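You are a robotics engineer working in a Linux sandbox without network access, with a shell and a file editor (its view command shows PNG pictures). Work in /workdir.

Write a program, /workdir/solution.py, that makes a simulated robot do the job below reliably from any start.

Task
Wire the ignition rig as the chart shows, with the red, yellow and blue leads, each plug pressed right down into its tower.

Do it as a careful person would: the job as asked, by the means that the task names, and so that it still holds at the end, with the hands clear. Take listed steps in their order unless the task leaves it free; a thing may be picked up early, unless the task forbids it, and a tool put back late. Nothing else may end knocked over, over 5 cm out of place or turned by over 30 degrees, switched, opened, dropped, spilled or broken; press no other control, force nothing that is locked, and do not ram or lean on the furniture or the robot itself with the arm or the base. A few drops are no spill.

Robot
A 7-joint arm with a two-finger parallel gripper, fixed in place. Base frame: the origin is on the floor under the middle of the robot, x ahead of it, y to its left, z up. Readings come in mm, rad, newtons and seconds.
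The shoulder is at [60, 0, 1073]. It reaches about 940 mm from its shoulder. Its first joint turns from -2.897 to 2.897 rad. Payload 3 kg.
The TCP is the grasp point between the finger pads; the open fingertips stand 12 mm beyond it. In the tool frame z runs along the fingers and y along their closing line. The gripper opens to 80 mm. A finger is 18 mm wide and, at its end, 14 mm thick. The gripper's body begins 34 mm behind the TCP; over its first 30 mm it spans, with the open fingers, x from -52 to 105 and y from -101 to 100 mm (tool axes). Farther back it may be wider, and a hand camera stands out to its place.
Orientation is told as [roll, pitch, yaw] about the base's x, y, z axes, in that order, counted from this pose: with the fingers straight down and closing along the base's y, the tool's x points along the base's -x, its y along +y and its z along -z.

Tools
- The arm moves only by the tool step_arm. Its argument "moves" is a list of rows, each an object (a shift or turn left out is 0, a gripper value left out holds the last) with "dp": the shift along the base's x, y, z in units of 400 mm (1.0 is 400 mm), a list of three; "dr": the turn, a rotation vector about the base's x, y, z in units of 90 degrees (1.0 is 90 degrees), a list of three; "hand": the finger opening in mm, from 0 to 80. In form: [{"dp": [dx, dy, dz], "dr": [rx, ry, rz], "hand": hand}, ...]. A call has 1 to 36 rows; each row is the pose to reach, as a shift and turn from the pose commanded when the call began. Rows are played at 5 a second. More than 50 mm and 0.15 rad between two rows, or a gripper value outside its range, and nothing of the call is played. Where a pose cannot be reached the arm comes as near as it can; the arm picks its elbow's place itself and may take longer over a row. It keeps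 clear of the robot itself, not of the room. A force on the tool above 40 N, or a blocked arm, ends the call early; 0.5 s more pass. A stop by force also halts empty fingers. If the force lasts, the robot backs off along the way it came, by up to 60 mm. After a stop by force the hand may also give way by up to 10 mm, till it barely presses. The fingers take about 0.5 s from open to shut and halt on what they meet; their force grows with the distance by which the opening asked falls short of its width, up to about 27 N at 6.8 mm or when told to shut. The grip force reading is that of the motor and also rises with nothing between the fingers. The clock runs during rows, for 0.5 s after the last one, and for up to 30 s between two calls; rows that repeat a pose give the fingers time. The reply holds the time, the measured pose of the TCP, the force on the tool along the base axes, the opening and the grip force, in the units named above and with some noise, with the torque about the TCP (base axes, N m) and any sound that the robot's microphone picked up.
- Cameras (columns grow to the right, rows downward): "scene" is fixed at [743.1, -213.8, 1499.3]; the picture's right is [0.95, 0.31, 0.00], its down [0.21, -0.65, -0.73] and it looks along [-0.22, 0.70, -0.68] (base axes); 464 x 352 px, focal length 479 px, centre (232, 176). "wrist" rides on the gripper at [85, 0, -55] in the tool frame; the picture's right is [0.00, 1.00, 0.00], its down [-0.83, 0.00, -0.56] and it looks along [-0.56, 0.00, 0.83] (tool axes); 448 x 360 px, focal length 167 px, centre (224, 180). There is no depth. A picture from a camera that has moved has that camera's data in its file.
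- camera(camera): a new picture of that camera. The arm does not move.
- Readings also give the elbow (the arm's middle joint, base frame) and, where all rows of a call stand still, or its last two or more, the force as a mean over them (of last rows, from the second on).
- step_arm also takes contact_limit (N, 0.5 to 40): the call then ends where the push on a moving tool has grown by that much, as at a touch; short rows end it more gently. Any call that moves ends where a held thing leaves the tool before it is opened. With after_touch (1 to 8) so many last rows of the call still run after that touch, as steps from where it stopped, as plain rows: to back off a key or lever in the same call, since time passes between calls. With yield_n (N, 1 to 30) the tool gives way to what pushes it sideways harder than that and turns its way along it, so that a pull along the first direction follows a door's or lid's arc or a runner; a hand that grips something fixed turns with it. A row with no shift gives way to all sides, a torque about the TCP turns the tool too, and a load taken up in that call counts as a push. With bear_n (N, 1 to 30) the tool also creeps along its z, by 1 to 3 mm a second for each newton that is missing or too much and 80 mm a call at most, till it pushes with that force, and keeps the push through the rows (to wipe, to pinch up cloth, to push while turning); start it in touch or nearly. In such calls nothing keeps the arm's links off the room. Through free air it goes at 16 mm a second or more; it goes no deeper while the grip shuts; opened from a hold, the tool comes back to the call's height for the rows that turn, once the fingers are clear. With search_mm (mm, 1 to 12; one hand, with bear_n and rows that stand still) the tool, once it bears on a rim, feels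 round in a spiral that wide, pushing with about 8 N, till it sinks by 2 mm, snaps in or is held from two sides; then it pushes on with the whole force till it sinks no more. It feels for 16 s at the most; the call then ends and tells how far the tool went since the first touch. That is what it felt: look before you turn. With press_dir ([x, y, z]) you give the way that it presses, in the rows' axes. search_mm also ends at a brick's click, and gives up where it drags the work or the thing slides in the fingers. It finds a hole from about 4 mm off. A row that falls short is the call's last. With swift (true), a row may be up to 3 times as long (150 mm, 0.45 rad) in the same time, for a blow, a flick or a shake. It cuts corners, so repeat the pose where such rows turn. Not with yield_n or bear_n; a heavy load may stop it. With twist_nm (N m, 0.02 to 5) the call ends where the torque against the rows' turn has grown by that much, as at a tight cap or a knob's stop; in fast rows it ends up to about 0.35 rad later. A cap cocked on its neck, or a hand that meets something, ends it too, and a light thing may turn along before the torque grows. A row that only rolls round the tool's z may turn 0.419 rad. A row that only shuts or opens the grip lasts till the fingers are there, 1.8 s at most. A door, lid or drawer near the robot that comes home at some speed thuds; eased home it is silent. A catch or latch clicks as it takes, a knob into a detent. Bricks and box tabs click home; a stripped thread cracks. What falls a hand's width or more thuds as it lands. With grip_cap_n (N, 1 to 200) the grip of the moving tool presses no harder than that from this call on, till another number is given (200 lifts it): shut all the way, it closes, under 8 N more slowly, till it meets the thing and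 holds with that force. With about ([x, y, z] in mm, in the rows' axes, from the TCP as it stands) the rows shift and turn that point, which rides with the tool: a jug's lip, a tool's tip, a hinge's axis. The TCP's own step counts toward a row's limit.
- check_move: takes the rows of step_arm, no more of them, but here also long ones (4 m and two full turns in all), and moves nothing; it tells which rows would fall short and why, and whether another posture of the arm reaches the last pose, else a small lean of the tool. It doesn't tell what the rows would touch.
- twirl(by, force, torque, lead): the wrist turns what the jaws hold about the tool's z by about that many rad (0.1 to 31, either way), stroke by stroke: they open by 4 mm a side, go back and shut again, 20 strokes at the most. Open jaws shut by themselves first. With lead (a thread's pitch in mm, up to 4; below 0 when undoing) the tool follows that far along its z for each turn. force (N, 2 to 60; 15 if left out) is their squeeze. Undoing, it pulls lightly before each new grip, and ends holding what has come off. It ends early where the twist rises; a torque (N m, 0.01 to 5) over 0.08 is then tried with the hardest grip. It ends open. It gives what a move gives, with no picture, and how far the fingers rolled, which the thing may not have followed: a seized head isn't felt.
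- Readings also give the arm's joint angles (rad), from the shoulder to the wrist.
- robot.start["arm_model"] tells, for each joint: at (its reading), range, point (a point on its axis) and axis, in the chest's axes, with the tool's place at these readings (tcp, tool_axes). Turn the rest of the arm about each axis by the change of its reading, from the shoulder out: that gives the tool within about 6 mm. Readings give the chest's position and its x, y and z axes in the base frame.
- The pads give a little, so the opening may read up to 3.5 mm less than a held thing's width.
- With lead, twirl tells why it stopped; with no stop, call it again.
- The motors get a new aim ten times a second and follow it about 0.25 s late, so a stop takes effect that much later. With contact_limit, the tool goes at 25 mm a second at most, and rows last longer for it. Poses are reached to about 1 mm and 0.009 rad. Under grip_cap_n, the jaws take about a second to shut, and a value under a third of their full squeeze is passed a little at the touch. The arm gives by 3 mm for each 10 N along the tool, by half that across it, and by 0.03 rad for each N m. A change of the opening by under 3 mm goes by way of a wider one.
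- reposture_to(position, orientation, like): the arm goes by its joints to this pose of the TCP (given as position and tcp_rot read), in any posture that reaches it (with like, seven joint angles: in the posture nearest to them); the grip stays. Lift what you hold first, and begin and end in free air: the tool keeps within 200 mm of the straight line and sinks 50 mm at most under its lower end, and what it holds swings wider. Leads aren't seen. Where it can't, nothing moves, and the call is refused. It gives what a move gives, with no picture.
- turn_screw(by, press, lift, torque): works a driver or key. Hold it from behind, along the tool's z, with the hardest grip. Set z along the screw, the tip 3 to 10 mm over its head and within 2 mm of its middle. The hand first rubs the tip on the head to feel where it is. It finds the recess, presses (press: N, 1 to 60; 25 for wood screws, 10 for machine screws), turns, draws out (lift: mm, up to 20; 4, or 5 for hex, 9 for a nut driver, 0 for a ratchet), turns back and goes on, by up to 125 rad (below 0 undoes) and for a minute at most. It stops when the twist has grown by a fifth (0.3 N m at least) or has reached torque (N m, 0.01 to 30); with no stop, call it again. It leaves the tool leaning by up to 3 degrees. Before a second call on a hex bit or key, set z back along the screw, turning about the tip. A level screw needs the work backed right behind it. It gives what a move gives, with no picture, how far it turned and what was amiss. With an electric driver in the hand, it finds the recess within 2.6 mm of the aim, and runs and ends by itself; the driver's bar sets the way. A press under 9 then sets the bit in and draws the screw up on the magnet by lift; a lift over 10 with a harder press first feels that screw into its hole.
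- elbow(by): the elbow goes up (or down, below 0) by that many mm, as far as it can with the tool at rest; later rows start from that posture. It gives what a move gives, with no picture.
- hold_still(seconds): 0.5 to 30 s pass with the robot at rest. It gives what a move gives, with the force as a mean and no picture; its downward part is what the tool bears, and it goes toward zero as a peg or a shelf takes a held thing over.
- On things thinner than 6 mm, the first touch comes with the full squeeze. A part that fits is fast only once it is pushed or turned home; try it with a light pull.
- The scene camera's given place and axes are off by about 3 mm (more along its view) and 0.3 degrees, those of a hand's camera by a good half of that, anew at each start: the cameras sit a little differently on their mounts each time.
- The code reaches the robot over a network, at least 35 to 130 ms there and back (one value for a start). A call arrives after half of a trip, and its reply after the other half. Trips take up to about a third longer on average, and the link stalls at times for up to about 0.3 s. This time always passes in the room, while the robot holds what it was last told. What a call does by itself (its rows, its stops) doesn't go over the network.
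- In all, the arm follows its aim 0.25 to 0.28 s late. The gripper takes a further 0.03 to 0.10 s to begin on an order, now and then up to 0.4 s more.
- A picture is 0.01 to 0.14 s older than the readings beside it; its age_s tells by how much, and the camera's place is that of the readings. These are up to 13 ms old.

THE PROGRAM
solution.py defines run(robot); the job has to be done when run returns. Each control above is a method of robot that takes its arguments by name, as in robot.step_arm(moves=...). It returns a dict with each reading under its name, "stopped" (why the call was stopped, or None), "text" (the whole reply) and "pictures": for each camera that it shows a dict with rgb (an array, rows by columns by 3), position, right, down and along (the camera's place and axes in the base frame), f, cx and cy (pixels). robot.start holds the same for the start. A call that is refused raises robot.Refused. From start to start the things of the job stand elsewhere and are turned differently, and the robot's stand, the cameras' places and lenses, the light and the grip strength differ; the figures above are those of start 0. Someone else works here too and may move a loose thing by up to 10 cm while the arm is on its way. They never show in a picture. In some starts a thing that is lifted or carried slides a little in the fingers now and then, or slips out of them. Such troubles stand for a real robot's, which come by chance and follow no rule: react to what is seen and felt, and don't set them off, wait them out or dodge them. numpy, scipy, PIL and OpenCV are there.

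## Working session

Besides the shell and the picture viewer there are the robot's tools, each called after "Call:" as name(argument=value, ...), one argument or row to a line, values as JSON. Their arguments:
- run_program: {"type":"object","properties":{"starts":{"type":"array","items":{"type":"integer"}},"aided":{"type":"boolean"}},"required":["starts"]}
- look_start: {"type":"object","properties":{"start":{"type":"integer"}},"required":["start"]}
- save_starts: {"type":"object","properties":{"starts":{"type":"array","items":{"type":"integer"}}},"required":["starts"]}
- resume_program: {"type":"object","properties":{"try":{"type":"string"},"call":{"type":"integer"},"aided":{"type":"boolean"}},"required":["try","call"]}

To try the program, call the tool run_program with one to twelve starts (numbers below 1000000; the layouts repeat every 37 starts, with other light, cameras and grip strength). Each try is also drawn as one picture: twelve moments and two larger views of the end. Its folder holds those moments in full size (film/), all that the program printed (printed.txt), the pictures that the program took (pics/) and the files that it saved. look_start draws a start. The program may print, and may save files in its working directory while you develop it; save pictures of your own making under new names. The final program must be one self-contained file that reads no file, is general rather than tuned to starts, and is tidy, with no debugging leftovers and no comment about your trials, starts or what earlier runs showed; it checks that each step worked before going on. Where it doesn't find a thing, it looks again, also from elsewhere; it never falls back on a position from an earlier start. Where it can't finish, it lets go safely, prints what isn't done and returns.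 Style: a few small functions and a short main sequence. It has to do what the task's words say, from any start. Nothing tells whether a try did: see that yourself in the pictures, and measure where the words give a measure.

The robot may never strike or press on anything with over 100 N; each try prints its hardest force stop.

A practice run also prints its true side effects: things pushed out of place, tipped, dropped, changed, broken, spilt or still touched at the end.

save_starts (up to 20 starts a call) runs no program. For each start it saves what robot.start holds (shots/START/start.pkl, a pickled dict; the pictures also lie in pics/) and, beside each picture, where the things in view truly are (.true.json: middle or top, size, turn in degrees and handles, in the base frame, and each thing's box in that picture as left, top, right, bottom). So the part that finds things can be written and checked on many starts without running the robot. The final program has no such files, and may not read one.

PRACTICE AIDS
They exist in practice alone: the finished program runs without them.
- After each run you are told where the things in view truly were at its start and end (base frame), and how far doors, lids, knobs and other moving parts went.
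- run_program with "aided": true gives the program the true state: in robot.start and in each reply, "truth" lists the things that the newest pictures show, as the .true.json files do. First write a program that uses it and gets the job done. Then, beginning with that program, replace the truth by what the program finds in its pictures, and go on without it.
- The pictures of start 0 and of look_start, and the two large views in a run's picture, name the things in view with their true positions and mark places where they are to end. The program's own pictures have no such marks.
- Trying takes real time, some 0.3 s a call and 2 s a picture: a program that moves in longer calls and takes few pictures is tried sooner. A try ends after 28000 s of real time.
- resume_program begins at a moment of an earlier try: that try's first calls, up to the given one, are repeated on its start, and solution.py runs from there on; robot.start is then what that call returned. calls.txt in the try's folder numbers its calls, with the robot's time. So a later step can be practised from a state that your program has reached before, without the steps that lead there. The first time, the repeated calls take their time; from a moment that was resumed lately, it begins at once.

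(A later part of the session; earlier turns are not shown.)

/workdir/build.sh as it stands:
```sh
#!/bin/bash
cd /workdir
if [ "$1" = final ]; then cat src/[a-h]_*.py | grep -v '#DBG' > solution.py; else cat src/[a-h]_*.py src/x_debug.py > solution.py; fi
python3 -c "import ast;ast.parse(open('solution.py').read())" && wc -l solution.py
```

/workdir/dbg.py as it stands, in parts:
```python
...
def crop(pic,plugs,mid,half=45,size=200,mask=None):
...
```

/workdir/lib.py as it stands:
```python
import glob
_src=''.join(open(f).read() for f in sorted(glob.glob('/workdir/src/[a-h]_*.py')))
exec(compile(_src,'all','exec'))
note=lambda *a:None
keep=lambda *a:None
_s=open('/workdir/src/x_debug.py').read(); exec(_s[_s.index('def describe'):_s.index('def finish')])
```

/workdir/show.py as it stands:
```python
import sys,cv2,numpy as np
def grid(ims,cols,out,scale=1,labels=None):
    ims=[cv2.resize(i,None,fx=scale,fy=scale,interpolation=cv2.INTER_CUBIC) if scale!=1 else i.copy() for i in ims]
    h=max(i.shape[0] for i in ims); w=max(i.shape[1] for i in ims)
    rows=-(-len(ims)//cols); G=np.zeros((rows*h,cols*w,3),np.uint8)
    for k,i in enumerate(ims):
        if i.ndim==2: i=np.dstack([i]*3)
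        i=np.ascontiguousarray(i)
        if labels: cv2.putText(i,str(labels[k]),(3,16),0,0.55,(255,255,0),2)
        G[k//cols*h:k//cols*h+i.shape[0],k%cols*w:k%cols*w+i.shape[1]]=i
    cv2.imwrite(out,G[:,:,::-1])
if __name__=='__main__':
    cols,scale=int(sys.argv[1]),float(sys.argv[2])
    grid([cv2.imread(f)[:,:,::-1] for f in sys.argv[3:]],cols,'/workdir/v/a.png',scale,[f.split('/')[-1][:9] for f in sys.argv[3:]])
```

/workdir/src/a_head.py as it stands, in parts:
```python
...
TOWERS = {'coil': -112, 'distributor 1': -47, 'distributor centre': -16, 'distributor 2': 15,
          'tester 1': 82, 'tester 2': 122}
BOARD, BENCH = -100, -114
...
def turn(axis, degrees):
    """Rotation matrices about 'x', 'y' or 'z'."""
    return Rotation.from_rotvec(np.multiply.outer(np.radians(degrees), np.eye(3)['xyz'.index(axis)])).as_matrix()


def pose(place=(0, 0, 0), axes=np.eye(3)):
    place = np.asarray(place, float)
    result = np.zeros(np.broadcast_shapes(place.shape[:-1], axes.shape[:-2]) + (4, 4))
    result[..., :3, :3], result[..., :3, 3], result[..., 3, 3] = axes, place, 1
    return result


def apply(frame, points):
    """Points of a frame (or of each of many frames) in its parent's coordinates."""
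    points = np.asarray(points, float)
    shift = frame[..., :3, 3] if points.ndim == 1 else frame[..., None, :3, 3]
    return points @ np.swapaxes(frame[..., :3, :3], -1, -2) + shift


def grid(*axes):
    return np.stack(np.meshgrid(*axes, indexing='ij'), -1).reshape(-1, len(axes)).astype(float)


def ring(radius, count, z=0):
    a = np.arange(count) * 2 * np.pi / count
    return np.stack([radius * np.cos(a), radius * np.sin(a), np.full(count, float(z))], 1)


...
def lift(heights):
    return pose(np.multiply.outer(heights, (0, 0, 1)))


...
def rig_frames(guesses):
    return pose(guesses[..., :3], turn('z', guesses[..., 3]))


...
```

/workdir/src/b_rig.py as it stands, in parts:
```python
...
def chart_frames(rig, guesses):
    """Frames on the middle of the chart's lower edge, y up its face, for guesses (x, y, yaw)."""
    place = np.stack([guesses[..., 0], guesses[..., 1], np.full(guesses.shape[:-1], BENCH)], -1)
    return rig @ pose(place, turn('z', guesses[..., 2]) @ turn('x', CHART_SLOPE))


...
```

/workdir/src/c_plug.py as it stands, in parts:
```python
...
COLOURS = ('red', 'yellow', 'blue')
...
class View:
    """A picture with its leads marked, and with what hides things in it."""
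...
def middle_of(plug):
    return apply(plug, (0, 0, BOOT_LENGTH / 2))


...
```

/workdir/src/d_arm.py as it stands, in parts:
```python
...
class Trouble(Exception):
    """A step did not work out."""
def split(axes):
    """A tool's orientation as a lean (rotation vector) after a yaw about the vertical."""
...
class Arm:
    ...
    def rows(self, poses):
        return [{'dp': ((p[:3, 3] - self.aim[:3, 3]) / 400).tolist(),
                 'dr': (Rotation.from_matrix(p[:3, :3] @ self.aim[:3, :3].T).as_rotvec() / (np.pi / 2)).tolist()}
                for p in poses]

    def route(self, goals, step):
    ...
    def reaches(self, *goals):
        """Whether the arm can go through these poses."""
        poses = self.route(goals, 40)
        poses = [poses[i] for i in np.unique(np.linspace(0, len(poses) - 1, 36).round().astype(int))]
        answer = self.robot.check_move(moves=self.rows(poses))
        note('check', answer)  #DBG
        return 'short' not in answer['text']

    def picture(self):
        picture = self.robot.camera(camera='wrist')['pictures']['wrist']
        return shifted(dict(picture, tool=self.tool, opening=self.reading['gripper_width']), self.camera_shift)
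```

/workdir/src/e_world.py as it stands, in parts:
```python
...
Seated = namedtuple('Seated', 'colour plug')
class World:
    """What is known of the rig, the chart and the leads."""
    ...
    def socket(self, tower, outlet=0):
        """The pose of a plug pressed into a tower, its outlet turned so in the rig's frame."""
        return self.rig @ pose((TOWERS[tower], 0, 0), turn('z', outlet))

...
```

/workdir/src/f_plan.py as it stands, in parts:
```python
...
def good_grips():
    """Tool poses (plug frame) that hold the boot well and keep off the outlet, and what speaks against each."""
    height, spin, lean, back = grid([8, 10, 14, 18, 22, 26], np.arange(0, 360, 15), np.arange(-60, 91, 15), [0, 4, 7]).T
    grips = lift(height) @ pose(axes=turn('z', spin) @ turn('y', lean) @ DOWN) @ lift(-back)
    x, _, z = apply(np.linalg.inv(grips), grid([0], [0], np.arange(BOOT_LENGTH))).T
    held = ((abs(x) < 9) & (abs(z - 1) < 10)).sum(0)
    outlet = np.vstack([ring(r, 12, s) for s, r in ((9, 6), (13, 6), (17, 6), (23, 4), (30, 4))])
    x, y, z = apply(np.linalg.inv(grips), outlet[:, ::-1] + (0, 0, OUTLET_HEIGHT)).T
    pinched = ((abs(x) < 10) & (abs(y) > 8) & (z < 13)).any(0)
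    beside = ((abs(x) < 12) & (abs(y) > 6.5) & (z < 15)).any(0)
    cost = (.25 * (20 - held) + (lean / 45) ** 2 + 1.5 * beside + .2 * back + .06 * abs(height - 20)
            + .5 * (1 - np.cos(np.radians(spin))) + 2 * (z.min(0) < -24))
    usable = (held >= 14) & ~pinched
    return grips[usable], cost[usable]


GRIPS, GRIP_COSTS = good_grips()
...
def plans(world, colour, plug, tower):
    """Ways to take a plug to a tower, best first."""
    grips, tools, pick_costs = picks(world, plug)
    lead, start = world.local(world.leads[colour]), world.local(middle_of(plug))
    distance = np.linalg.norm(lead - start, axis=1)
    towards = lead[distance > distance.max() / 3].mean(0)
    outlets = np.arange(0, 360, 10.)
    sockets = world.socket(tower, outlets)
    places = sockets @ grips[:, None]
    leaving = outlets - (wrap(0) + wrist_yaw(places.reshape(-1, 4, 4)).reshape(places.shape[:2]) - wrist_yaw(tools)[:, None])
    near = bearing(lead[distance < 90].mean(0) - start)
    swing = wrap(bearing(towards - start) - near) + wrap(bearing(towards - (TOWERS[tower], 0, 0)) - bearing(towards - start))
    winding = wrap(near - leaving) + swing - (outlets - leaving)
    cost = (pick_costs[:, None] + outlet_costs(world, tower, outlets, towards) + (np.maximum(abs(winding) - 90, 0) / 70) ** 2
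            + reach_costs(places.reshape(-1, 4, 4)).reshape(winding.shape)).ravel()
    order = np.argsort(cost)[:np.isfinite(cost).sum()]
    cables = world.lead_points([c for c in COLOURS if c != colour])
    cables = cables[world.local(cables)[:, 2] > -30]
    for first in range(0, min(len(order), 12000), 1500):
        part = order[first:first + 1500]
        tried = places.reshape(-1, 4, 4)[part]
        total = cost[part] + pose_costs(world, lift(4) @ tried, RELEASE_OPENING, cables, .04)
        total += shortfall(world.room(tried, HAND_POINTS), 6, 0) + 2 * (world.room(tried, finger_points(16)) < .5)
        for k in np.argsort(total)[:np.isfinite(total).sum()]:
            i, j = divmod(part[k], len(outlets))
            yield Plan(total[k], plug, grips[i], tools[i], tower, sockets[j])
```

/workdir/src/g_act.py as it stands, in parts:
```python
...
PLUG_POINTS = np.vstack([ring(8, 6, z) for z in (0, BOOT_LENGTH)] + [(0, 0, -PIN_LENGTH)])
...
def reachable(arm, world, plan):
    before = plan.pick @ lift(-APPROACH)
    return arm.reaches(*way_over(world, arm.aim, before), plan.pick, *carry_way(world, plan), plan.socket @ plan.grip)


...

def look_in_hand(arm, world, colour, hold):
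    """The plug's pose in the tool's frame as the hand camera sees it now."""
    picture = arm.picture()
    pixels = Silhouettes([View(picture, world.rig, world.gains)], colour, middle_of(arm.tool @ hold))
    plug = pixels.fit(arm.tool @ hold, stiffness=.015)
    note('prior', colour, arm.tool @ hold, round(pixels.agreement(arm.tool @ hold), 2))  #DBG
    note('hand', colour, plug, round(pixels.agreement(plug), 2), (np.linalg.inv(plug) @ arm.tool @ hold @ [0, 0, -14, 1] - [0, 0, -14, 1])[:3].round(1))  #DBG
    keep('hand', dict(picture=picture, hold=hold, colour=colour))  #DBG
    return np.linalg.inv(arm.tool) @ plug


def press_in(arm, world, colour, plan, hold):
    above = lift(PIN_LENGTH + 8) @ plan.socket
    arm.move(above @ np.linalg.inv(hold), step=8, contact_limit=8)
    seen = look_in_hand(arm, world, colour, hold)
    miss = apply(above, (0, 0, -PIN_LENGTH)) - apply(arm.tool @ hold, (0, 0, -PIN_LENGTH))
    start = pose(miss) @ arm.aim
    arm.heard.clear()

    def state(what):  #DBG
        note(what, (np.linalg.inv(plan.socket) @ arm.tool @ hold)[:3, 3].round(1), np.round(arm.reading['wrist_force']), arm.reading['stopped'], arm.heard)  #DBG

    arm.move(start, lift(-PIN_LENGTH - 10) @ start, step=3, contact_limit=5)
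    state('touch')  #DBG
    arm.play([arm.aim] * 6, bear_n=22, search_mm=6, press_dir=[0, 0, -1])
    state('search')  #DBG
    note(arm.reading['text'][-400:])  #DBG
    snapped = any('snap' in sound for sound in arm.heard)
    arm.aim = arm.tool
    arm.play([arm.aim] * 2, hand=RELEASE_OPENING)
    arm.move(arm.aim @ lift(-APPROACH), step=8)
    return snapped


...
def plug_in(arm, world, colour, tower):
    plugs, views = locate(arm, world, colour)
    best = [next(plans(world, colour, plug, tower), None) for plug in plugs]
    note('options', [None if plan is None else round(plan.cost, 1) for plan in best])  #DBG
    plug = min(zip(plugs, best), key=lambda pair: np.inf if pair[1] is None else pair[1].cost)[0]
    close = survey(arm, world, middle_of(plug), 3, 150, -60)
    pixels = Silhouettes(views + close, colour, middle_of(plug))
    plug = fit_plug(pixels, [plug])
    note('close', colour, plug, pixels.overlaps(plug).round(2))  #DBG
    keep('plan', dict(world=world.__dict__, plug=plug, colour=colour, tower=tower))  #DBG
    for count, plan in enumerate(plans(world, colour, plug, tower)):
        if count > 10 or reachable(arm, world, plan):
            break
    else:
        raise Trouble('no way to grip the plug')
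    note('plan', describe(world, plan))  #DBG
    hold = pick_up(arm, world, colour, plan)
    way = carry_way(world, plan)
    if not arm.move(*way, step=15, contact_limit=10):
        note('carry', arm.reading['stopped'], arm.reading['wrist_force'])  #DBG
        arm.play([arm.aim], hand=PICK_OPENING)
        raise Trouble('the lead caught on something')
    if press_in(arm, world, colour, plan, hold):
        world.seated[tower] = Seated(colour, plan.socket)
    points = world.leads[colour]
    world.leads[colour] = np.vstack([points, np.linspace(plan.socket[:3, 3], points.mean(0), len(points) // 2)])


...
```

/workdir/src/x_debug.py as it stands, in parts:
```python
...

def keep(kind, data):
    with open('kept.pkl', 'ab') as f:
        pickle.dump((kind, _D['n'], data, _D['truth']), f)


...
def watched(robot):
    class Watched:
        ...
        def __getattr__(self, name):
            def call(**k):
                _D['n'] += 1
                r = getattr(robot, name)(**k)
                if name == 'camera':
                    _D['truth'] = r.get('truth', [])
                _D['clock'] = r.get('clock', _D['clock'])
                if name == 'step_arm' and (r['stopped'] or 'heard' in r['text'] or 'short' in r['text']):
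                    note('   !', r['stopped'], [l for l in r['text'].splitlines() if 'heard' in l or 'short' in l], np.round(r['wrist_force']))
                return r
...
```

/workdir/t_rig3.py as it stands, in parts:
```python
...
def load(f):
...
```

Call:
run_program(
  starts=[8,9,11,16,24,27],
  aided=true,
)

```text
start 8: the program crashed; ended at 159 s after 87 calls; force stops 0; side effects: none; picture: runs/010_start8/film.png
truly, at the start (base frame, mm): red lead middle [361.0, 632.0, 774.0]; red plug middle [386.0, 707.0, 778.0], turned 154.0 degrees; red plug middle [494.0, 629.0, 765.0], turned -148.0 degrees; yellow lead middle [409.0, 370.0, 770.0]; yellow plug middle [407.0, 459.0, 782.0], turned -134.0 degrees; yellow plug middle [515.0, 304.0, 776.0], turned 109.0 degrees; blue lead middle [707.0, 207.0, 765.0]; blue plug middle [733.0, 343.0, 778.0], turned -148.0 degrees; blue plug middle [781.0, 198.0, 762.0], turned -74.0 degrees; ignition board middle [474.0, 421.0, 756.0], turned -44.0 degrees; ignition rig middle [526.0, 475.0, 804.0], turned -44.0 degrees
truly, at the end (base frame, mm): red lead middle [470.0, 550.0, 800.0]; red plug middle [373.0, 668.0, 786.0], turned -79.0 degrees; yellow lead middle [409.0, 370.0, 770.0]; yellow plug middle [407.0, 459.0, 782.0], turned -134.0 degrees; yellow plug middle [515.0, 304.0, 776.0], turned 109.0 degrees; blue lead middle [707.0, 207.0, 765.0]; blue plug middle [781.0, 198.0, 762.0], turned -74.0 degrees; ignition rig middle [526.0, 475.0, 804.0], turned -44.0 degrees; ignition board middle [474.0, 421.0, 756.0], turned -44.0 degrees; wiring chart middle [724.0, 650.0, 873.0], turned -53.0 degrees
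Traceback (most recent call last):
  File "solution.py", line 956, in run
    plug_in(arm, world, colour, tower)
    ~~~~~~~^^^^^^^^^^^^^^^^^^^^^^^^^^^
  File "solution.py", line 925, in plug_in
    keep('plan', dict(world=world.__dict__, plug=plug, colour=colour, tower=tower))  #DBG
    ~~~~^^^^^^^^^^^^^^^^^^^^^^^^^^^^^^^^^^^^^^^^^^^^^^^^^^^^^^^^^^^^^^^^^^^^^^^^^^^
  File "solution.py", line 988, in keep
    pickle.dump((kind, _D['n'], data, _D['truth']), f)
    ~~~~~~~~~~~^^^^^^^^^^^^^^^^^^^^^^^^^^^^^^^^^^^^^^^
_pickle.PicklingError: Can't pickle <class '<run_path>.Seated'>: import of module '<run_path>' failed

start 9: the program crashed; ended at 153 s after 86 calls; force stops 0; side effects: none; picture: runs/010_start9/film.png
truly, at the start (base frame, mm): red lead middle [464.0, 619.0, 779.0]; red plug middle [469.0, 713.0, 765.0], turned -23.0 degrees; red plug middle [484.0, 648.0, 779.0], turned -35.0 degrees; yellow lead middle [527.0, 367.0, 769.0]; yellow plug middle [479.0, 467.0, 782.0], turned -130.0 degrees; yellow plug middle [607.0, 278.0, 776.0], turned 47.0 degrees; blue lead middle [771.0, 307.0, 770.0]; blue plug middle [794.0, 347.0, 779.0], turned 151.0 degrees; blue plug middle [894.0, 248.0, 765.0], turned 110.0 degrees; ignition board middle [549.0, 433.0, 756.0], turned -40.0 degrees; ignition rig middle [597.0, 490.0, 804.0], turned -40.0 degrees
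truly, at the end (base frame, mm): red lead middle [553.0, 580.0, 831.0]; red plug middle [526.0, 671.0, 759.0], turned 7.0 degrees; yellow lead middle [528.0, 367.0, 769.0]; yellow plug middle [479.0, 467.0, 782.0], turned -129.0 degrees; yellow plug middle [609.0, 278.0, 776.0], turned 48.0 degrees; blue lead middle [771.0, 307.0, 770.0]; blue plug middle [794.0, 347.0, 779.0], turned 151.0 degrees; blue plug middle [894.0, 248.0, 765.0], turned 110.0 degrees; wiring chart middle [710.0, 724.0, 873.0], turned -51.0 degrees; ignition rig middle [597.0, 490.0, 804.0], turned -40.0 degrees; ignition board middle [549.0, 433.0, 756.0], turned -40.0 degrees
Traceback (most recent call last):
  File "solution.py", line 956, in run
    plug_in(arm, world, colour, tower)
    ~~~~~~~^^^^^^^^^^^^^^^^^^^^^^^^^^^
  File "solution.py", line 925, in plug_in
    keep('plan', dict(world=world.__dict__, plug=plug, colour=colour, tower=tower))  #DBG
    ~~~~^^^^^^^^^^^^^^^^^^^^^^^^^^^^^^^^^^^^^^^^^^^^^^^^^^^^^^^^^^^^^^^^^^^^^^^^^^^
  File "solution.py", line 988, in keep
    pickle.dump((kind, _D['n'], data, _D['truth']), f)
    ~~~~~~~~~~~^^^^^^^^^^^^^^^^^^^^^^^^^^^^^^^^^^^^^^^
_pickle.PicklingError: Can't pickle <class '<run_path>.Seated'>: import of module '<run_path>' failed

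start 11: the program crashed; ended at 155 s after 86 calls; force stops 0; side effects: none; picture: runs/010_start11/film.png
truly, at the start (base frame, mm): red lead middle [206.0, 583.0, 769.0]; red plug middle [103.0, 700.0, 764.0], turned -95.0 degrees; red plug middle [285.0, 610.0, 778.0], turned -19.0 degrees; yellow lead middle [269.0, 311.0, 772.0]; yellow plug middle [196.0, 416.0, 778.0], turned -97.0 degrees; yellow plug middle [393.0, 317.0, 782.0], turned -131.0 degrees; blue lead middle [649.0, 356.0, 772.0]; blue plug middle [622.0, 269.0, 775.0], turned 23.0 degrees; ignition rig middle [398.0, 437.0, 804.0], turned -41.0 degrees; ignition board middle [349.0, 381.0, 756.0], turned -41.0 degrees
truly, at the end (base frame, mm): red lead middle [375.0, 506.0, 800.0]; red plug middle [243.0, 602.0, 778.0], turned -50.0 degrees; red plug middle [389.0, 451.0, 864.0], turned 59.0 degrees; yellow lead middle [269.0, 311.0, 772.0]; yellow plug middle [196.0, 416.0, 778.0], turned -97.0 degrees; yellow plug middle [393.0, 317.0, 782.0], turned -131.0 degrees; blue lead middle [649.0, 356.0, 772.0]; blue plug middle [535.0, 423.0, 766.0], turned -55.0 degrees; blue plug middle [622.0, 269.0, 775.0], turned 23.0 degrees; ignition rig middle [398.0, 437.0, 804.0], turned -41.0 degrees; ignition board middle [349.0, 381.0, 756.0], turned -41.0 degrees; wiring chart middle [676.0, 551.0, 873.0], turned -34.0 degrees
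Traceback (most recent call last):
  File "solution.py", line 956, in run
    plug_in(arm, world, colour, tower)
    ~~~~~~~^^^^^^^^^^^^^^^^^^^^^^^^^^^
  File "solution.py", line 925, in plug_in
    keep('plan', dict(world=world.__dict__, plug=plug, colour=colour, tower=tower))  #DBG
    ~~~~^^^^^^^^^^^^^^^^^^^^^^^^^^^^^^^^^^^^^^^^^^^^^^^^^^^^^^^^^^^^^^^^^^^^^^^^^^^
  File "solution.py", line 988, in keep
    pickle.dump((kind, _D['n'], data, _D['truth']), f)
    ~~~~~~~~~~~^^^^^^^^^^^^^^^^^^^^^^^^^^^^^^^^^^^^^^^
_pickle.PicklingError: Can't pickle <class '<run_path>.Seated'>: import of module '<run_path>' failed

start 16: the program crashed; ended at 145 s after 75 calls; force stops 0; side effects: none; picture: runs/010_start16/film.png
truly, at the start (base frame, mm): red lead middle [271.0, 571.0, 763.0]; red plug middle [276.0, 580.0, 775.0], turned 85.0 degrees; red plug middle [406.0, 533.0, 778.0], turned -177.0 degrees; yellow lead middle [404.0, 258.0, 769.0]; yellow plug middle [328.0, 368.0, 777.0], turned -133.0 degrees; yellow plug middle [541.0, 220.0, 777.0], turned -133.0 degrees; blue lead middle [708.0, 196.0, 769.0]; blue plug middle [700.0, 282.0, 778.0], turned -176.0 degrees; blue plug middle [754.0, 239.0, 778.0], turned -26.0 degrees; ignition rig middle [536.0, 378.0, 804.0], turned -41.0 degrees; ignition board middle [487.0, 321.0, 756.0], turned -41.0 degrees
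truly, at the end (base frame, mm): red lead middle [378.0, 365.0, 812.0]; red plug middle [378.0, 404.0, 765.0], turned 152.0 degrees; red plug middle [520.0, 386.0, 864.0], turned -151.0 degrees; yellow lead middle [405.0, 257.0, 769.0]; yellow plug middle [331.0, 368.0, 778.0], turned -136.0 degrees; yellow plug middle [541.0, 220.0, 777.0], turned -132.0 degrees; blue lead middle [708.0, 196.0, 769.0]; blue plug middle [700.0, 282.0, 778.0], turned -176.0 degrees; blue plug middle [754.0, 239.0, 778.0], turned -26.0 degrees; ignition board middle [487.0, 321.0, 756.0], turned -41.0 degrees; ignition rig middle [536.0, 378.0, 804.0], turned -41.0 degrees; wiring chart middle [734.0, 561.0, 873.0], turned -50.0 degrees
Traceback (most recent call last):
  File "solution.py", line 956, in run
    plug_in(arm, world, colour, tower)
    ~~~~~~~^^^^^^^^^^^^^^^^^^^^^^^^^^^
  File "solution.py", line 925, in plug_in
    keep('plan', dict(world=world.__dict__, plug=plug, colour=colour, tower=tower))  #DBG
    ~~~~^^^^^^^^^^^^^^^^^^^^^^^^^^^^^^^^^^^^^^^^^^^^^^^^^^^^^^^^^^^^^^^^^^^^^^^^^^^
  File "solution.py", line 988, in keep
    pickle.dump((kind, _D['n'], data, _D['truth']), f)
    ~~~~~~~~~~~^^^^^^^^^^^^^^^^^^^^^^^^^^^^^^^^^^^^^^^
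_pickle.PicklingError: Can't pickle <class '<run_path>.Seated'>: import of module '<run_path>' failed

start 24: the program crashed; ended at 184 s after 104 calls; force stops 0; side effects: none; picture: runs/010_start24/film.png
truly, at the start (base frame, mm): red lead middle [387.0, 467.0, 772.0]; red plug middle [392.0, 546.0, 778.0], turned -175.0 degrees; red plug middle [474.0, 506.0, 778.0], turned -52.0 degrees; yellow lead middle [453.0, 222.0, 770.0]; yellow plug middle [404.0, 318.0, 782.0], turned -138.0 degrees; yellow plug middle [535.0, 143.0, 776.0], turned 38.0 degrees; blue lead middle [771.0, 80.0, 765.0]; blue plug middle [726.0, 182.0, 778.0], turned -125.0 degrees; blue plug middle [792.0, 126.0, 778.0], turned -11.0 degrees; ignition rig middle [524.0, 323.0, 804.0], turned -49.0 degrees; ignition board middle [467.0, 274.0, 756.0], turned -49.0 degrees
truly, at the end (base frame, mm): red lead middle [526.0, 401.0, 831.0]; red plug middle [564.0, 486.0, 754.0], turned 131.0 degrees; red plug middle [518.0, 336.0, 864.0], turned 10.0 degrees; yellow lead middle [453.0, 222.0, 770.0]; yellow plug middle [404.0, 318.0, 782.0], turned -139.0 degrees; yellow plug middle [535.0, 143.0, 776.0], turned 38.0 degrees; blue lead middle [771.0, 80.0, 765.0]; blue plug middle [726.0, 182.0, 778.0], turned -125.0 degrees; blue plug middle [792.0, 126.0, 778.0], turned -11.0 degrees; wiring chart middle [631.0, 592.0, 873.0], turned -51.0 degrees; ignition rig middle [524.0, 323.0, 804.0], turned -49.0 degrees; ignition board middle [467.0, 274.0, 756.0], turned -49.0 degrees
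Traceback (most recent call last):
  File "solution.py", line 956, in run
    plug_in(arm, world, colour, tower)
    ~~~~~~~^^^^^^^^^^^^^^^^^^^^^^^^^^^
  File "solution.py", line 925, in plug_in
    keep('plan', dict(world=world.__dict__, plug=plug, colour=colour, tower=tower))  #DBG
    ~~~~^^^^^^^^^^^^^^^^^^^^^^^^^^^^^^^^^^^^^^^^^^^^^^^^^^^^^^^^^^^^^^^^^^^^^^^^^^^
  File "solution.py", line 988, in keep
    pickle.dump((kind, _D['n'], data, _D['truth']), f)
    ~~~~~~~~~~~^^^^^^^^^^^^^^^^^^^^^^^^^^^^^^^^^^^^^^^
_pickle.PicklingError: Can't pickle <class '<run_path>.Seated'>: import of module '<run_path>' failed

start 27: the program crashed; ended at 154 s after 75 calls; force stops 0; side effects: none; picture: runs/010_start27/film.png
truly, at the start (base frame, mm): red lead middle [215.0, 641.0, 775.0]; red plug middle [176.0, 701.0, 778.0], turned -107.0 degrees; red plug middle [295.0, 685.0, 778.0], turned 113.0 degrees; yellow lead middle [328.0, 326.0, 773.0]; yellow plug middle [247.0, 424.0, 778.0], turned -36.0 degrees; yellow plug middle [426.0, 350.0, 782.0], turned -134.0 degrees; blue lead middle [578.0, 254.0, 767.0]; blue plug middle [539.0, 308.0, 778.0], turned 44.0 degrees; blue plug middle [678.0, 246.0, 776.0], turned 149.0 degrees; ignition board middle [386.0, 416.0, 756.0], turned -45.0 degrees; ignition rig middle [439.0, 469.0, 804.0], turned -45.0 degrees
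truly, at the end (base frame, mm): red lead middle [373.0, 388.0, 808.0]; red plug middle [282.0, 424.0, 773.0], turned -61.0 degrees; red plug middle [423.0, 479.0, 864.0], turned -162.0 degrees; yellow lead middle [331.0, 322.0, 772.0]; yellow plug middle [248.0, 423.0, 778.0], turned -36.0 degrees; yellow plug middle [427.0, 347.0, 782.0], turned -123.0 degrees; blue lead middle [579.0, 253.0, 767.0]; blue plug middle [539.0, 308.0, 778.0], turned 45.0 degrees; blue plug middle [679.0, 244.0, 777.0], turned 148.0 degrees; ignition board middle [386.0, 416.0, 756.0], turned -45.0 degrees; ignition rig middle [439.0, 469.0, 804.0], turned -45.0 degrees; wiring chart middle [613.0, 690.0, 873.0], turned -47.0 degrees
Traceback (most recent call last):
  File "solution.py", line 956, in run
    plug_in(arm, world, colour, tower)
    ~~~~~~~^^^^^^^^^^^^^^^^^^^^^^^^^^^
  File "solution.py", line 925, in plug_in
    keep('plan', dict(world=world.__dict__, plug=plug, colour=colour, tower=tower))  #DBG
    ~~~~^^^^^^^^^^^^^^^^^^^^^^^^^^^^^^^^^^^^^^^^^^^^^^^^^^^^^^^^^^^^^^^^^^^^^^^^^^^
  File "solution.py", line 988, in keep
    pickle.dump((kind, _D['n'], data, _D['truth']), f)
    ~~~~~~~~~~~^^^^^^^^^^^^^^^^^^^^^^^^^^^^^^^^^^^^^^^
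_pickle.PicklingError: Can't pickle <class '<run_path>.Seated'>: import of module '<run_path>' failed
```

```bash
cd /workdir; python3 - <<'E'
s=open('src/x_debug.py').read()
s=s.replace('''def keep(kind, data):
''','''def keep(kind, data):
    if 'world' in data:
        data['world'] = dict(data['world'], seated={k: tuple(v) for k, v in data['world']['seated'].items()})
''')
open('src/x_debug.py','w').write(s)
E
cat runs/010_start11/log.txt | cut -c1-330; for s in 8 9 16 24 27; do echo == $s; grep -E "plan|touch|search|hand|prior|shut|TROUBLE|pre|carry" runs/010_start$s/log.txt | cut -c1-170 | grep -v "text"; done
```

```text
19 rig [398.7 436.3 854.2 318.6] [-0.5  0.6 -1.4] 0.85 0.73
31 cand red err [-0.2 -0.8 -0.7] yaw-2 tilt 11/13 [0.96 0.93 0.97 0.98] 7.1
31 cand red err [ 0.6 -0.7 -0.5] yaw+0 tilt 8/8 [0.98 0.98 0.97 0.97] 6.9
31 options [np.float64(1.5), np.float64(0.4)]
40 close red err [ 0.5 -0.7 -0.4] yaw+1 tilt 8/8 [0.98 0.98 0.97 0.97 0.97 0.96 0.96]
41 check {'stopped': None, 'text': 'would fall short: row 16, 17, 18, 19, 20, 21, 22, 23, 24, 25, 26, 27, 28, 29, 30, 31, 32, 33, 34 (row 16: joint 7 at its end (1 is at the shoulder); short by 1.0 mm and 1.658 rad; another posture of the arm reaches the last pose)', 'would fall short': 'row 16, 17, 18, 19, 20, 21, 22, 23, 24, 2
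42 check {'stopped': None, 'text': 'would fall short: row 16, 17, 18, 19, 20, 21, 22, 23, 24, 25, 26, 27, 28, 29, 30, 31, 32, 33, 34 (row 16: joint 7 at its end (1 is at the shoulder); short by 1.0 mm and 1.658 rad; another posture of the arm reaches the last pose)', 'would fall short': 'row 16, 17, 18, 19, 20, 21, 22, 23, 24, 2
43 check {'stopped': None, 'text': 'would fall short: row 17, 18, 19, 20, 21, 22, 23, 24, 25, 26, 27, 28, 29, 30, 31, 32, 33, 34 (row 17: joint 2, 7 at its end (1 is at the shoulder); short by 1.0 mm and 1.571 rad; another posture of the arm reaches the last pose)', 'would fall short': 'row 17, 18, 19, 20, 21, 22, 23, 24, 25, 26
44 check {'stopped': None, 'text': 'would fall short: row 17, 18, 19, 20, 21, 22, 23, 24, 25, 26, 27, 28, 29, 30, 31, 32, 33, 34 (row 17: joint 7 at its end (1 is at the shoulder); short by 0.0 mm and 1.571 rad; another posture of the arm reaches the last pose)', 'would fall short': 'row 17, 18, 19, 20, 21, 22, 23, 24, 25, 26, 2
45 check {'stopped': None, 'text': 'would fall short: row 16, 17, 18, 19, 20, 21, 22, 23, 24, 25, 26, 27, 28, 29, 30, 31, 32, 33 (row 16: joint 7 at its end (1 is at the shoulder); short by 0.0 mm and 1.658 rad; another posture of the arm reaches the last pose)', 'would fall short': 'row 16, 17, 18, 19, 20, 21, 22, 23, 24, 25, 2
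46 check {'stopped': None, 'text': 'would fall short: row 16, 17, 18, 19, 20, 21, 22, 23, 24, 25, 26, 27, 28, 29, 30, 31, 32, 33 (row 16: joint 7 at its end (1 is at the shoulder); short by 1.0 mm and 1.658 rad; another posture of the arm reaches the last pose)', 'would fall short': 'row 16, 17, 18, 19, 20, 21, 22, 23, 24, 25, 2
47 check {'stopped': None, 'text': 'would fall short: row 17, 18, 19, 20, 21, 22, 23, 24, 25, 26, 27, 28, 29, 30, 31, 32, 33, 34 (row 17: joint 7 at its end (1 is at the shoulder); short by 0.0 mm and 1.536 rad; another posture of the arm reaches the last pose)', 'would fall short': 'row 17, 18, 19, 20, 21, 22, 23, 24, 25, 26, 2
48 check {'stopped': None, 'text': 'would fall short: row 17, 18, 19, 20, 21, 22, 23, 24, 25, 26, 27, 28, 29, 30, 31, 32, 33, 34 (row 17: joint 7 at its end (1 is at the shoulder); short by 0.0 mm and 1.536 rad; another posture of the arm reaches the last pose)', 'would fall short': 'row 17, 18, 19, 20, 21, 22, 23, 24, 25, 26, 2
49 check {'stopped': None, 'text': 'would fall short: row 16, 17, 18, 19, 20, 21, 22, 23, 24, 25, 26, 27, 28, 29, 30, 31, 32, 33 (row 16: joint 7 at its end (1 is at the shoulder); short by 0.0 mm and 1.71 rad; another posture of the arm reaches the last pose)', 'would fall short': 'row 16, 17, 18, 19, 20, 21, 22, 23, 24, 25, 26
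50 check {'stopped': None, 'text': 'would fall short: row 16, 17, 18, 19, 20, 21, 22, 23, 24, 25, 26, 27, 28, 29, 30, 31, 32, 33 (row 16: joint 7 at its end (1 is at the shoulder); short by 0.0 mm and 1.71 rad; another posture of the arm reaches the last pose)', 'would fall short': 'row 16, 17, 18, 19, 20, 21, 22, 23, 24, 25, 26
51 check {'stopped': None, 'text': 'would fall short: row 17, 18, 19, 20, 21, 22, 23, 24, 25, 26, 27, 28, 29, 30, 31, 32, 33, 34 (row 17: joint 2, 7 at its end (1 is at the shoulder); short by 1.0 mm and 1.571 rad; another posture of the arm reaches the last pose)', 'would fall short': 'row 17, 18, 19, 20, 21, 22, 23, 24, 25, 26
51 plan distributor centre cost 0.5 from [-203.   54.  -69.] tcp [ 0.  0. 18.] spin 0 lean 0 picklean 8 outlet 100 turn 77
55 pre red err [ 0.5 -0.7 -0.4] yaw+1 tilt 8/8 0.95
58 shut 15.2 [ 0.3 -0.4 -0.6]
61 prior red err [-0.1  0.1 -0.4] yaw-0 tilt 0/1 0.9
61 hand red err [ 1.5  1.7 -2. ] yaw-3 tilt 8/1 0.96 [-5.2  0.2  2.7]
62    ! stopped in row 6: the force on the tool changed by as much as was asked; the commanded pose now lies on the row's line, as far along as the tool got [] [-1.  0.  1.]
62 touch [ 0.9 -0.4 12.1] [-1.  0.  1.] stopped in row 6: the force on the tool changed by as much as was asked; the commanded pose now lies on the row's line, as far along as the tool got []
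63    ! stopped in row 6: it sank and bears again, or is held from two sides; the commanded pose is now the measured one ['heard: snap'] [ 0.  2. -0.]
63 search [ 1.   0.4 -0.4] [ 0.  2. -0.] stopped in row 6: it sank and bears again, or is held from two sides; the commanded pose is now the measured one ['heard: snap']
63 , -0.031, 0.602, -0.059]
elbow: [167.6, 143.7, 1345.3]
joints allow a turn about the tool's z of: [2.793, -4.189]
the tool went since the first touch: [-0.2, 0.1, -5.8]
chest position: [-0.0, 0.1, 1072.9]
chest axes: [[1.0, 0.0, 0.0], [0.0, 1.0, -0.0001], [0.0, 0.0001, 1.0]]
heard: snap
stopped in row 6: it sank and bears again, or is held from two sides; the commanded pose is now the measured one
77 cand red err [ 0.3 -0.6 -0.8] yaw-1 tilt 69/73 [0.98 0.98 0.99 0.97] 7.2
77 options [np.float64(8.4)]
86 close red err [ 0.1 -0.6 -0.7] yaw-2 tilt 68/73 [0.98 0.98 0.99 0.97 0.98 0.97 0.98]
== 8
51 plan distributor centre cost 3.8 from [-258.   71.  -70.] tcp [ 0.  0. 22.] spin -180 lean 15 picklean 12 outlet 80 turn 242
55 pre red err [ 0.2 -0.2 -0.5] yaw-1 tilt 3/3 0.95
58 shut 15.2 [-0.1 -0.8  0.4]
62 prior red err [-0.1  0.4 -0.7] yaw+3 tilt 0/1 0.7
62 hand red err [-0.7  2.7 -2.1] yaw+3 tilt 4/1 0.78 [-1.3 -0.6  1.4]
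63 touch [-0.2  0.4 11.5] [1. 0. 1.] stopped in row 8: the force on the tool changed by as much as was asked; the commanded pose now lies on the row's line, as far along 
64 search [ 0.5  0.9 -1.3] [ 0. -1.  1.] stopped in row 6: it sank and bears again, or is held from two sides; the commanded pose is now the measured one ['heard: snap']
the tool went since the first touch: [0.2, 0.6, -12.1]
== 9
51 plan distributor centre cost 1.3 from [-193.   48.  -69.] tcp [ 0.  0. 18.] spin 0 lean 15 picklean 10 outlet 100 turn 94
55 pre red err [-0.1 -1.3 -0.4] yaw+1 tilt 5/6 0.87
58 shut 15.3 [-0.3  0.2 -0.2]
61 prior red err [-0.5 -1.2 -0.4] yaw-1 tilt 0/1 0.85
61 hand red err [ 3.5  2.4 -7.8] yaw+2 tilt 18/1 0.98 [0.7 2.3 5.2]
62 touch [ 0.9 -0.1 11.8] [0. 1. 1.] stopped in row 7: the force on the tool changed by as much as was asked; the commanded pose now lies on the row's line, as far along 
63 search [ 0.8  0.4 -0.5] [-1.  0.  3.] stopped in row 6: it sank and bears again, or is held from two sides; the commanded pose is now the measured one ['heard: snap']
the tool went since the first touch: [-0.2, 0.0, -5.8]
== 16
41 plan distributor centre cost 0.7 from [-198.   35.  -70.] tcp [ 0.  0. 22.] spin 0 lean 30 picklean 35 outlet -110 turn 26
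44 pre red err [-1.4  0.3 -0.4] yaw+0 tilt 6/5 0.97
47 shut 15.3 [ 1.6 -0.5 -0.1]
50 prior red err [-0.6 -0.4 -0.6] yaw+0 tilt 0/0 0.67
50 hand red err [ -5.1  -1.4 -15.3] yaw+4 tilt 9/0 0.83 [-2.7  2.  13.4]
51 touch [0.1 0.3 7.9] [ 0.  0. -1.] stopped in row 9: the force on the tool changed by as much as was asked; the commanded pose now lies on the row's line, as far along 
52 search [ 0.1  0.4 -0.5] [-2. -2.  2.] stopped in row 6: it sank and bears again, or is held from two sides; the commanded pose is now the measured one ['heard: snap']
the tool went since the first touch: [-0.3, 0.0, -6.2]
== 24
70 plan distributor centre cost 11.1 from [-178.   86.  -69.] tcp [ 0.  0. 22.] spin -180 lean 15 picklean 17 outlet 60 turn 62
73 pre red err [-1.4  1.3 -2.1] yaw-1 tilt 4/6 0.89
76 shut 15.4 [ 0.6 -0.1  0.8]
79 prior red err [-2.7 -0.9 -3.3] yaw+1 tilt 0/1 0.78
79 hand red err [-0.3 -3.5 -6.5] yaw+3 tilt 7/1 0.99 [0.6 3.6 2.7]
80 touch [ 0.3 -0.3 13.4] [ 1. -0.  1.] stopped in row 6: the force on the tool changed by as much as was asked; the commanded pose now lies on the row's line, as far alo
81 search [-1.   2.2 -0.5] [1. 0. 1.] stopped in row 6: it sank and bears again, or is held from two sides; the commanded pose is now the measured one ['heard: snap']
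the tool went since the first touch: [-2.0, 1.8, -13.9]
== 27
41 plan distributor centre cost 0.4 from [-250.   51.  -70.] tcp [ 0.  0. 18.] spin 0 lean 0 picklean 8 outlet -110 turn 92
44 pre red err [-0.5 -0.1  0.3] yaw+0 tilt 8/8 0.94
47 shut 15.4 [-0.2  0.6 -0.7]
50 prior red err [-0.5 -0.7  0.1] yaw+2 tilt 0/1 0.74
50 hand red err [-10.2  -3.8  -9.6] yaw+7 tilt 8/1 0.92 [-7.6  2.9  7.7]
51 touch [-0.4 -0.1 11.7] [1. 1. 0.] stopped in row 7: the force on the tool changed by as much as was asked; the commanded pose now lies on the row's line, as far along 
52 search [-0.4  0.5 -0.7] [1. 0. 1.] stopped in row 6: it sank and bears again, or is held from two sides; the commanded pose is now the measured one ['heard: snap']
the tool went since the first touch: [0.1, -0.4, -12.2]
```

```bash
cd /workdir; cat >> dbg.py <<'E'
import glob
def kept(folder,kind):
    out=[]
    with open(folder+'/kept.pkl','rb') as f:
        while True:
            try: k=pickle.load(f)
            except Exception: break
            if k[0]==kind: out.append(k[1:])
    return out
def world_of(d):
    W=World(d['rig']); W.__dict__.update(d); W.seated={k:Seated(*v) for k,v in W.seated.items()}; return W
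E
cat > t_hand2.py <<'E'
from dbg import *
import sys
ims=[];ms=[]
for f in sorted(glob.glob(sys.argv[1])):
    W=world_of(kept(f,'plan')[0][1]['world'])
    for n,d,truth in kept(f,'hand'):
        p=d['picture']; plug=p['tool']@d['hold']; v=View(p,W.rig,W.gains); col=d['colour']
        ims.append(crop(p,[plug],middle_of(plug),40,220))
        ms.append(crop(p,[plug],middle_of(plug),40,220,mask=np.where(v.ground<plug[2,3]+8,v.cover[col]*.7+.3,0)))
G(ims[:6]+ms[:6]+ims[6:12]+ms[6:12],6,'v/a.png')
E
python3 t_hand2.py 'runs/010*'
```

```text
(no output)
```

View /workdir/v/a.png

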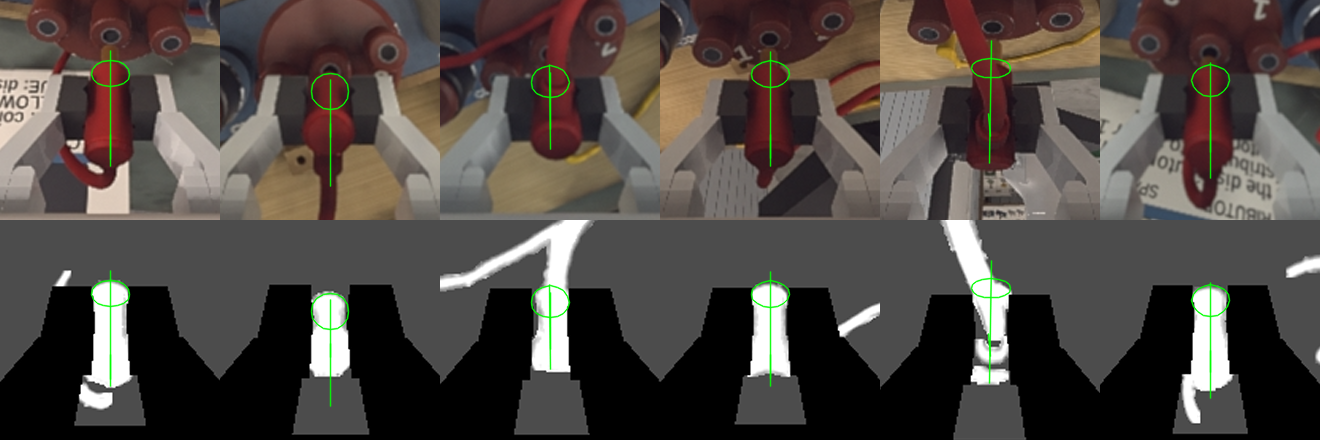

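```bash
cd /workdir; python3 - <<'E'
s=open('src/d_arm.py').read()
s=s.replace('''        return [{'dp': ((p[:3, 3] - self.aim[:3, 3]) / 400).tolist(),
                 'dr': (Rotation.from_matrix(p[:3, :3] @ self.aim[:3, :3].T).as_rotvec() / (np.pi / 2)).tolist()}
                for p in poses]
''','''        """The poses as shifts and turns from the aim; the turns run on smoothly past half a circle."""
        rows, last = [], np.zeros(3)
        for tool in poses:
            short = Rotation.from_matrix(tool[:3, :3] @ self.aim[:3, :3].T).as_rotvec() / (np.pi / 2)
            long = short * (1 - 4 / max(np.linalg.norm(short), 1e-9))
            last = min(short, long, key=lambda way: np.linalg.norm(way - last))
            rows.append({'dp': ((tool[:3, 3] - self.aim[:3, 3]) / 400).tolist(), 'dr': last.tolist()})
        return rows
''')
s=s.replace('''        note('check', answer)  #DBG
        return 'short' not in answer['text']''','''        note('check', answer['text'][-200:])  #DBG
        return 'would fall short: row' not in answer['text']''')
open('src/d_arm.py','w').write(s)
s=open('src/f_plan.py').read()
s=s.replace("grid([8, 10, 14, 18, 22, 26], np.arange(0, 360, 15), np.arange(-60, 91, 15), [0, 4, 7])","grid([5, 7, 9, 12, 17, 22, 26], np.arange(0, 360, 15), np.arange(-60, 106, 15), [0, 4, 7])")
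s=s.replace("usable = (held >= 14)","usable = (held >= 13)")
s=s.replace("lift(4) @ tried","lift(6) @ tried")
open('src/f_plan.py','w').write(s)
E
grep -h check runs/010_start16/log.txt | cut -c1-200; cat > t_mc.py <<'E'
from dbg import *
import sys,time
rng=np.random.default_rng(int(sys.argv[1]))
W=World(rig_frames(np.array([560,450,854.5,-45]))); W.chart=chart_frames(W.rig,np.array([0,150,0.]))
print(len(GRIPS))
order=[('red','distributor centre',100),('red','coil',120),('yellow','distributor 1',-120),('yellow','tester 1',-100),('blue','distributor 2',60),('blue','tester 2',70)]
body=np.vstack([PLUG_POINTS,ring(8,12,0),ring(8,12,34),ring(4,6,-14),ring(5,6,17)[:,::-1]+(0,0,26),[(30,0,26)]])
for k in eval(sys.argv[2]):
    col,tower,_=order[k]
    W.seated={t:Seated(c,W.socket(t,o)) for c,t,o in order[:k]}
    place={'red':(-200,-150),'yellow':(0,-170),'blue':(200,-150)}[col]; out=[];t0=time.time()
    for tilt in (30,50,70,90,120):
        row=[]
        for i in range(8):
            A=turn('z',rng.uniform(0,360))@turn('y',tilt)@turn('z',rng.choice([90,-90])+rng.uniform(-40,40))
            plug=W.rig@pose((*place,BOARD-(body@A.T)[:,2].min()),A)
            W.leads={c:np.zeros((0,3)) for c in COLOURS}
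            W.leads[col]=apply(plug,[(x,0,26) for x in range(20,50,2)]); W.leads[col]=np.vstack([W.leads[col],np.linspace(W.leads[col][-1],apply(W.rig,(TOWERS[tower],-100,-90)),40)])
            p=next(plans(W,col,plug,tower),None); row.append('--' if p is None else '%2.0f'%p.cost)
        out.append(f'{tilt}: '+' '.join(row))
    print(tower,round((time.time()-t0)/40,1),'|',' | '.join(out))
E
python3 t_mc.py 1 '(0,2,4)' > v/1.txt & python3 t_mc.py 1 '(1,3,5)' > v/2.txt; wait; cat v/1.txt v/2.txt
```

```text
41 check {'stopped': None, 'text': 'every row is in reach', 'every row is in reach': '', 'truth': [{'name': 'red lead', 'centre': [271.0, 571.0, 763.0], 'corners': [[393.0, 532.0, 793.0], [393.0, 532.
1682
distributor centre 0.5 | 30:  1  2  1  1 14 13  2  5 | 50: 10 17  8  6 11 10 11  6 | 70: 17 13 17 14 18 18 18 12 | 90: -- 40 -- 39 39 -- 39 13 | 120: 37 36 30 -- 52 34 -- --
distributor 1 0.6 | 30:  4  4  8  2  5  4  5  4 | 50:  9 19 25 25 10  7  6 10 | 70: 36 35 23 34 33 29 24 32 | 90: -- -- -- -- -- -- -- -- | 120: 35 -- -- -- -- -- -- --
distributor 2 0.7 | 30:  3  2  2  2  2  2  4  2 | 50:  8 17 10  9 --  7 12  5 | 70: -- -- -- -- -- -- -- -- | 90: -- -- -- -- -- -- -- -- | 120: -- -- -- -- -- -- -- --
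1682
coil 0.5 | 30:  1  3  1  1 10 11  2  2 | 50: 11 23  8  6 13 10 12  6 | 70: 16 10 14 11 18 23 12 11 | 90: 17 26 29 28 15 -- 27 10 | 120: 23 15 16 -- 31 24 -- --
tester 1 0.6 | 30:  1  1  5  3  4  1  3  1 | 50:  7 15 19  8  9 17 15  9 | 70: 12 10 25  9 12 10 27 14 | 90: -- -- -- 20 -- -- -- 30 | 120: 31 27 -- 66 48 42 -- 27
tester 2 0.8 | 30:  1  1  2  1  2  1  1  1 | 50:  8 10  7  8 21  7 10  5 | 70: 19 12 -- 31 12 10 10 14 | 90: 17 15 23 38 37 19 23 24 | 120: 19 14 19 20 16 13 13 30
```

```bash
cd /workdir; python3 - <<'E'
s=open('src/g_act.py').read()
a=s.index("def look_in_hand"); b=s.index("def press_in")
s=s[:a]+s[b:]
s=s.replace('''    seen = look_in_hand(arm, world, colour, hold)
''','''    picture = arm.picture()  #DBG
    note('hold', colour, arm.tool @ hold, arm.reading['gripper_width'])  #DBG
    keep('hand', dict(picture=picture, hold=hold, colour=colour))  #DBG
''')
s=s.replace("    note(arm.reading['text'][-400:])  #DBG\n","")
s=s.replace("np.round(arm.reading['wrist_force']), arm.reading['stopped'], arm.heard)","np.round(arm.reading['wrist_force']))")
s=s.replace("[None if plan is None else round(plan.cost, 1) for plan in best]","[None if plan is None else round(float(plan.cost), 1) for plan in best]")
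s=s.replace('''        if count > 10 or reachable(arm, world, plan):
            break''','''        if count > 10:
            raise Trouble('out of reach')
        if reachable(arm, world, plan):
            break''')
open('src/g_act.py','w').write(s)
s=open('src/x_debug.py').read()
s=s.replace("note('   !', r['stopped'],","note('   !', str(r['stopped']).split('; the commanded')[0].replace('the force on the tool changed by as much as was asked', 'limit')[8:],")
open('src/x_debug.py','w').write(s)
E
./build.sh
```

```text
1017 solution.py
```

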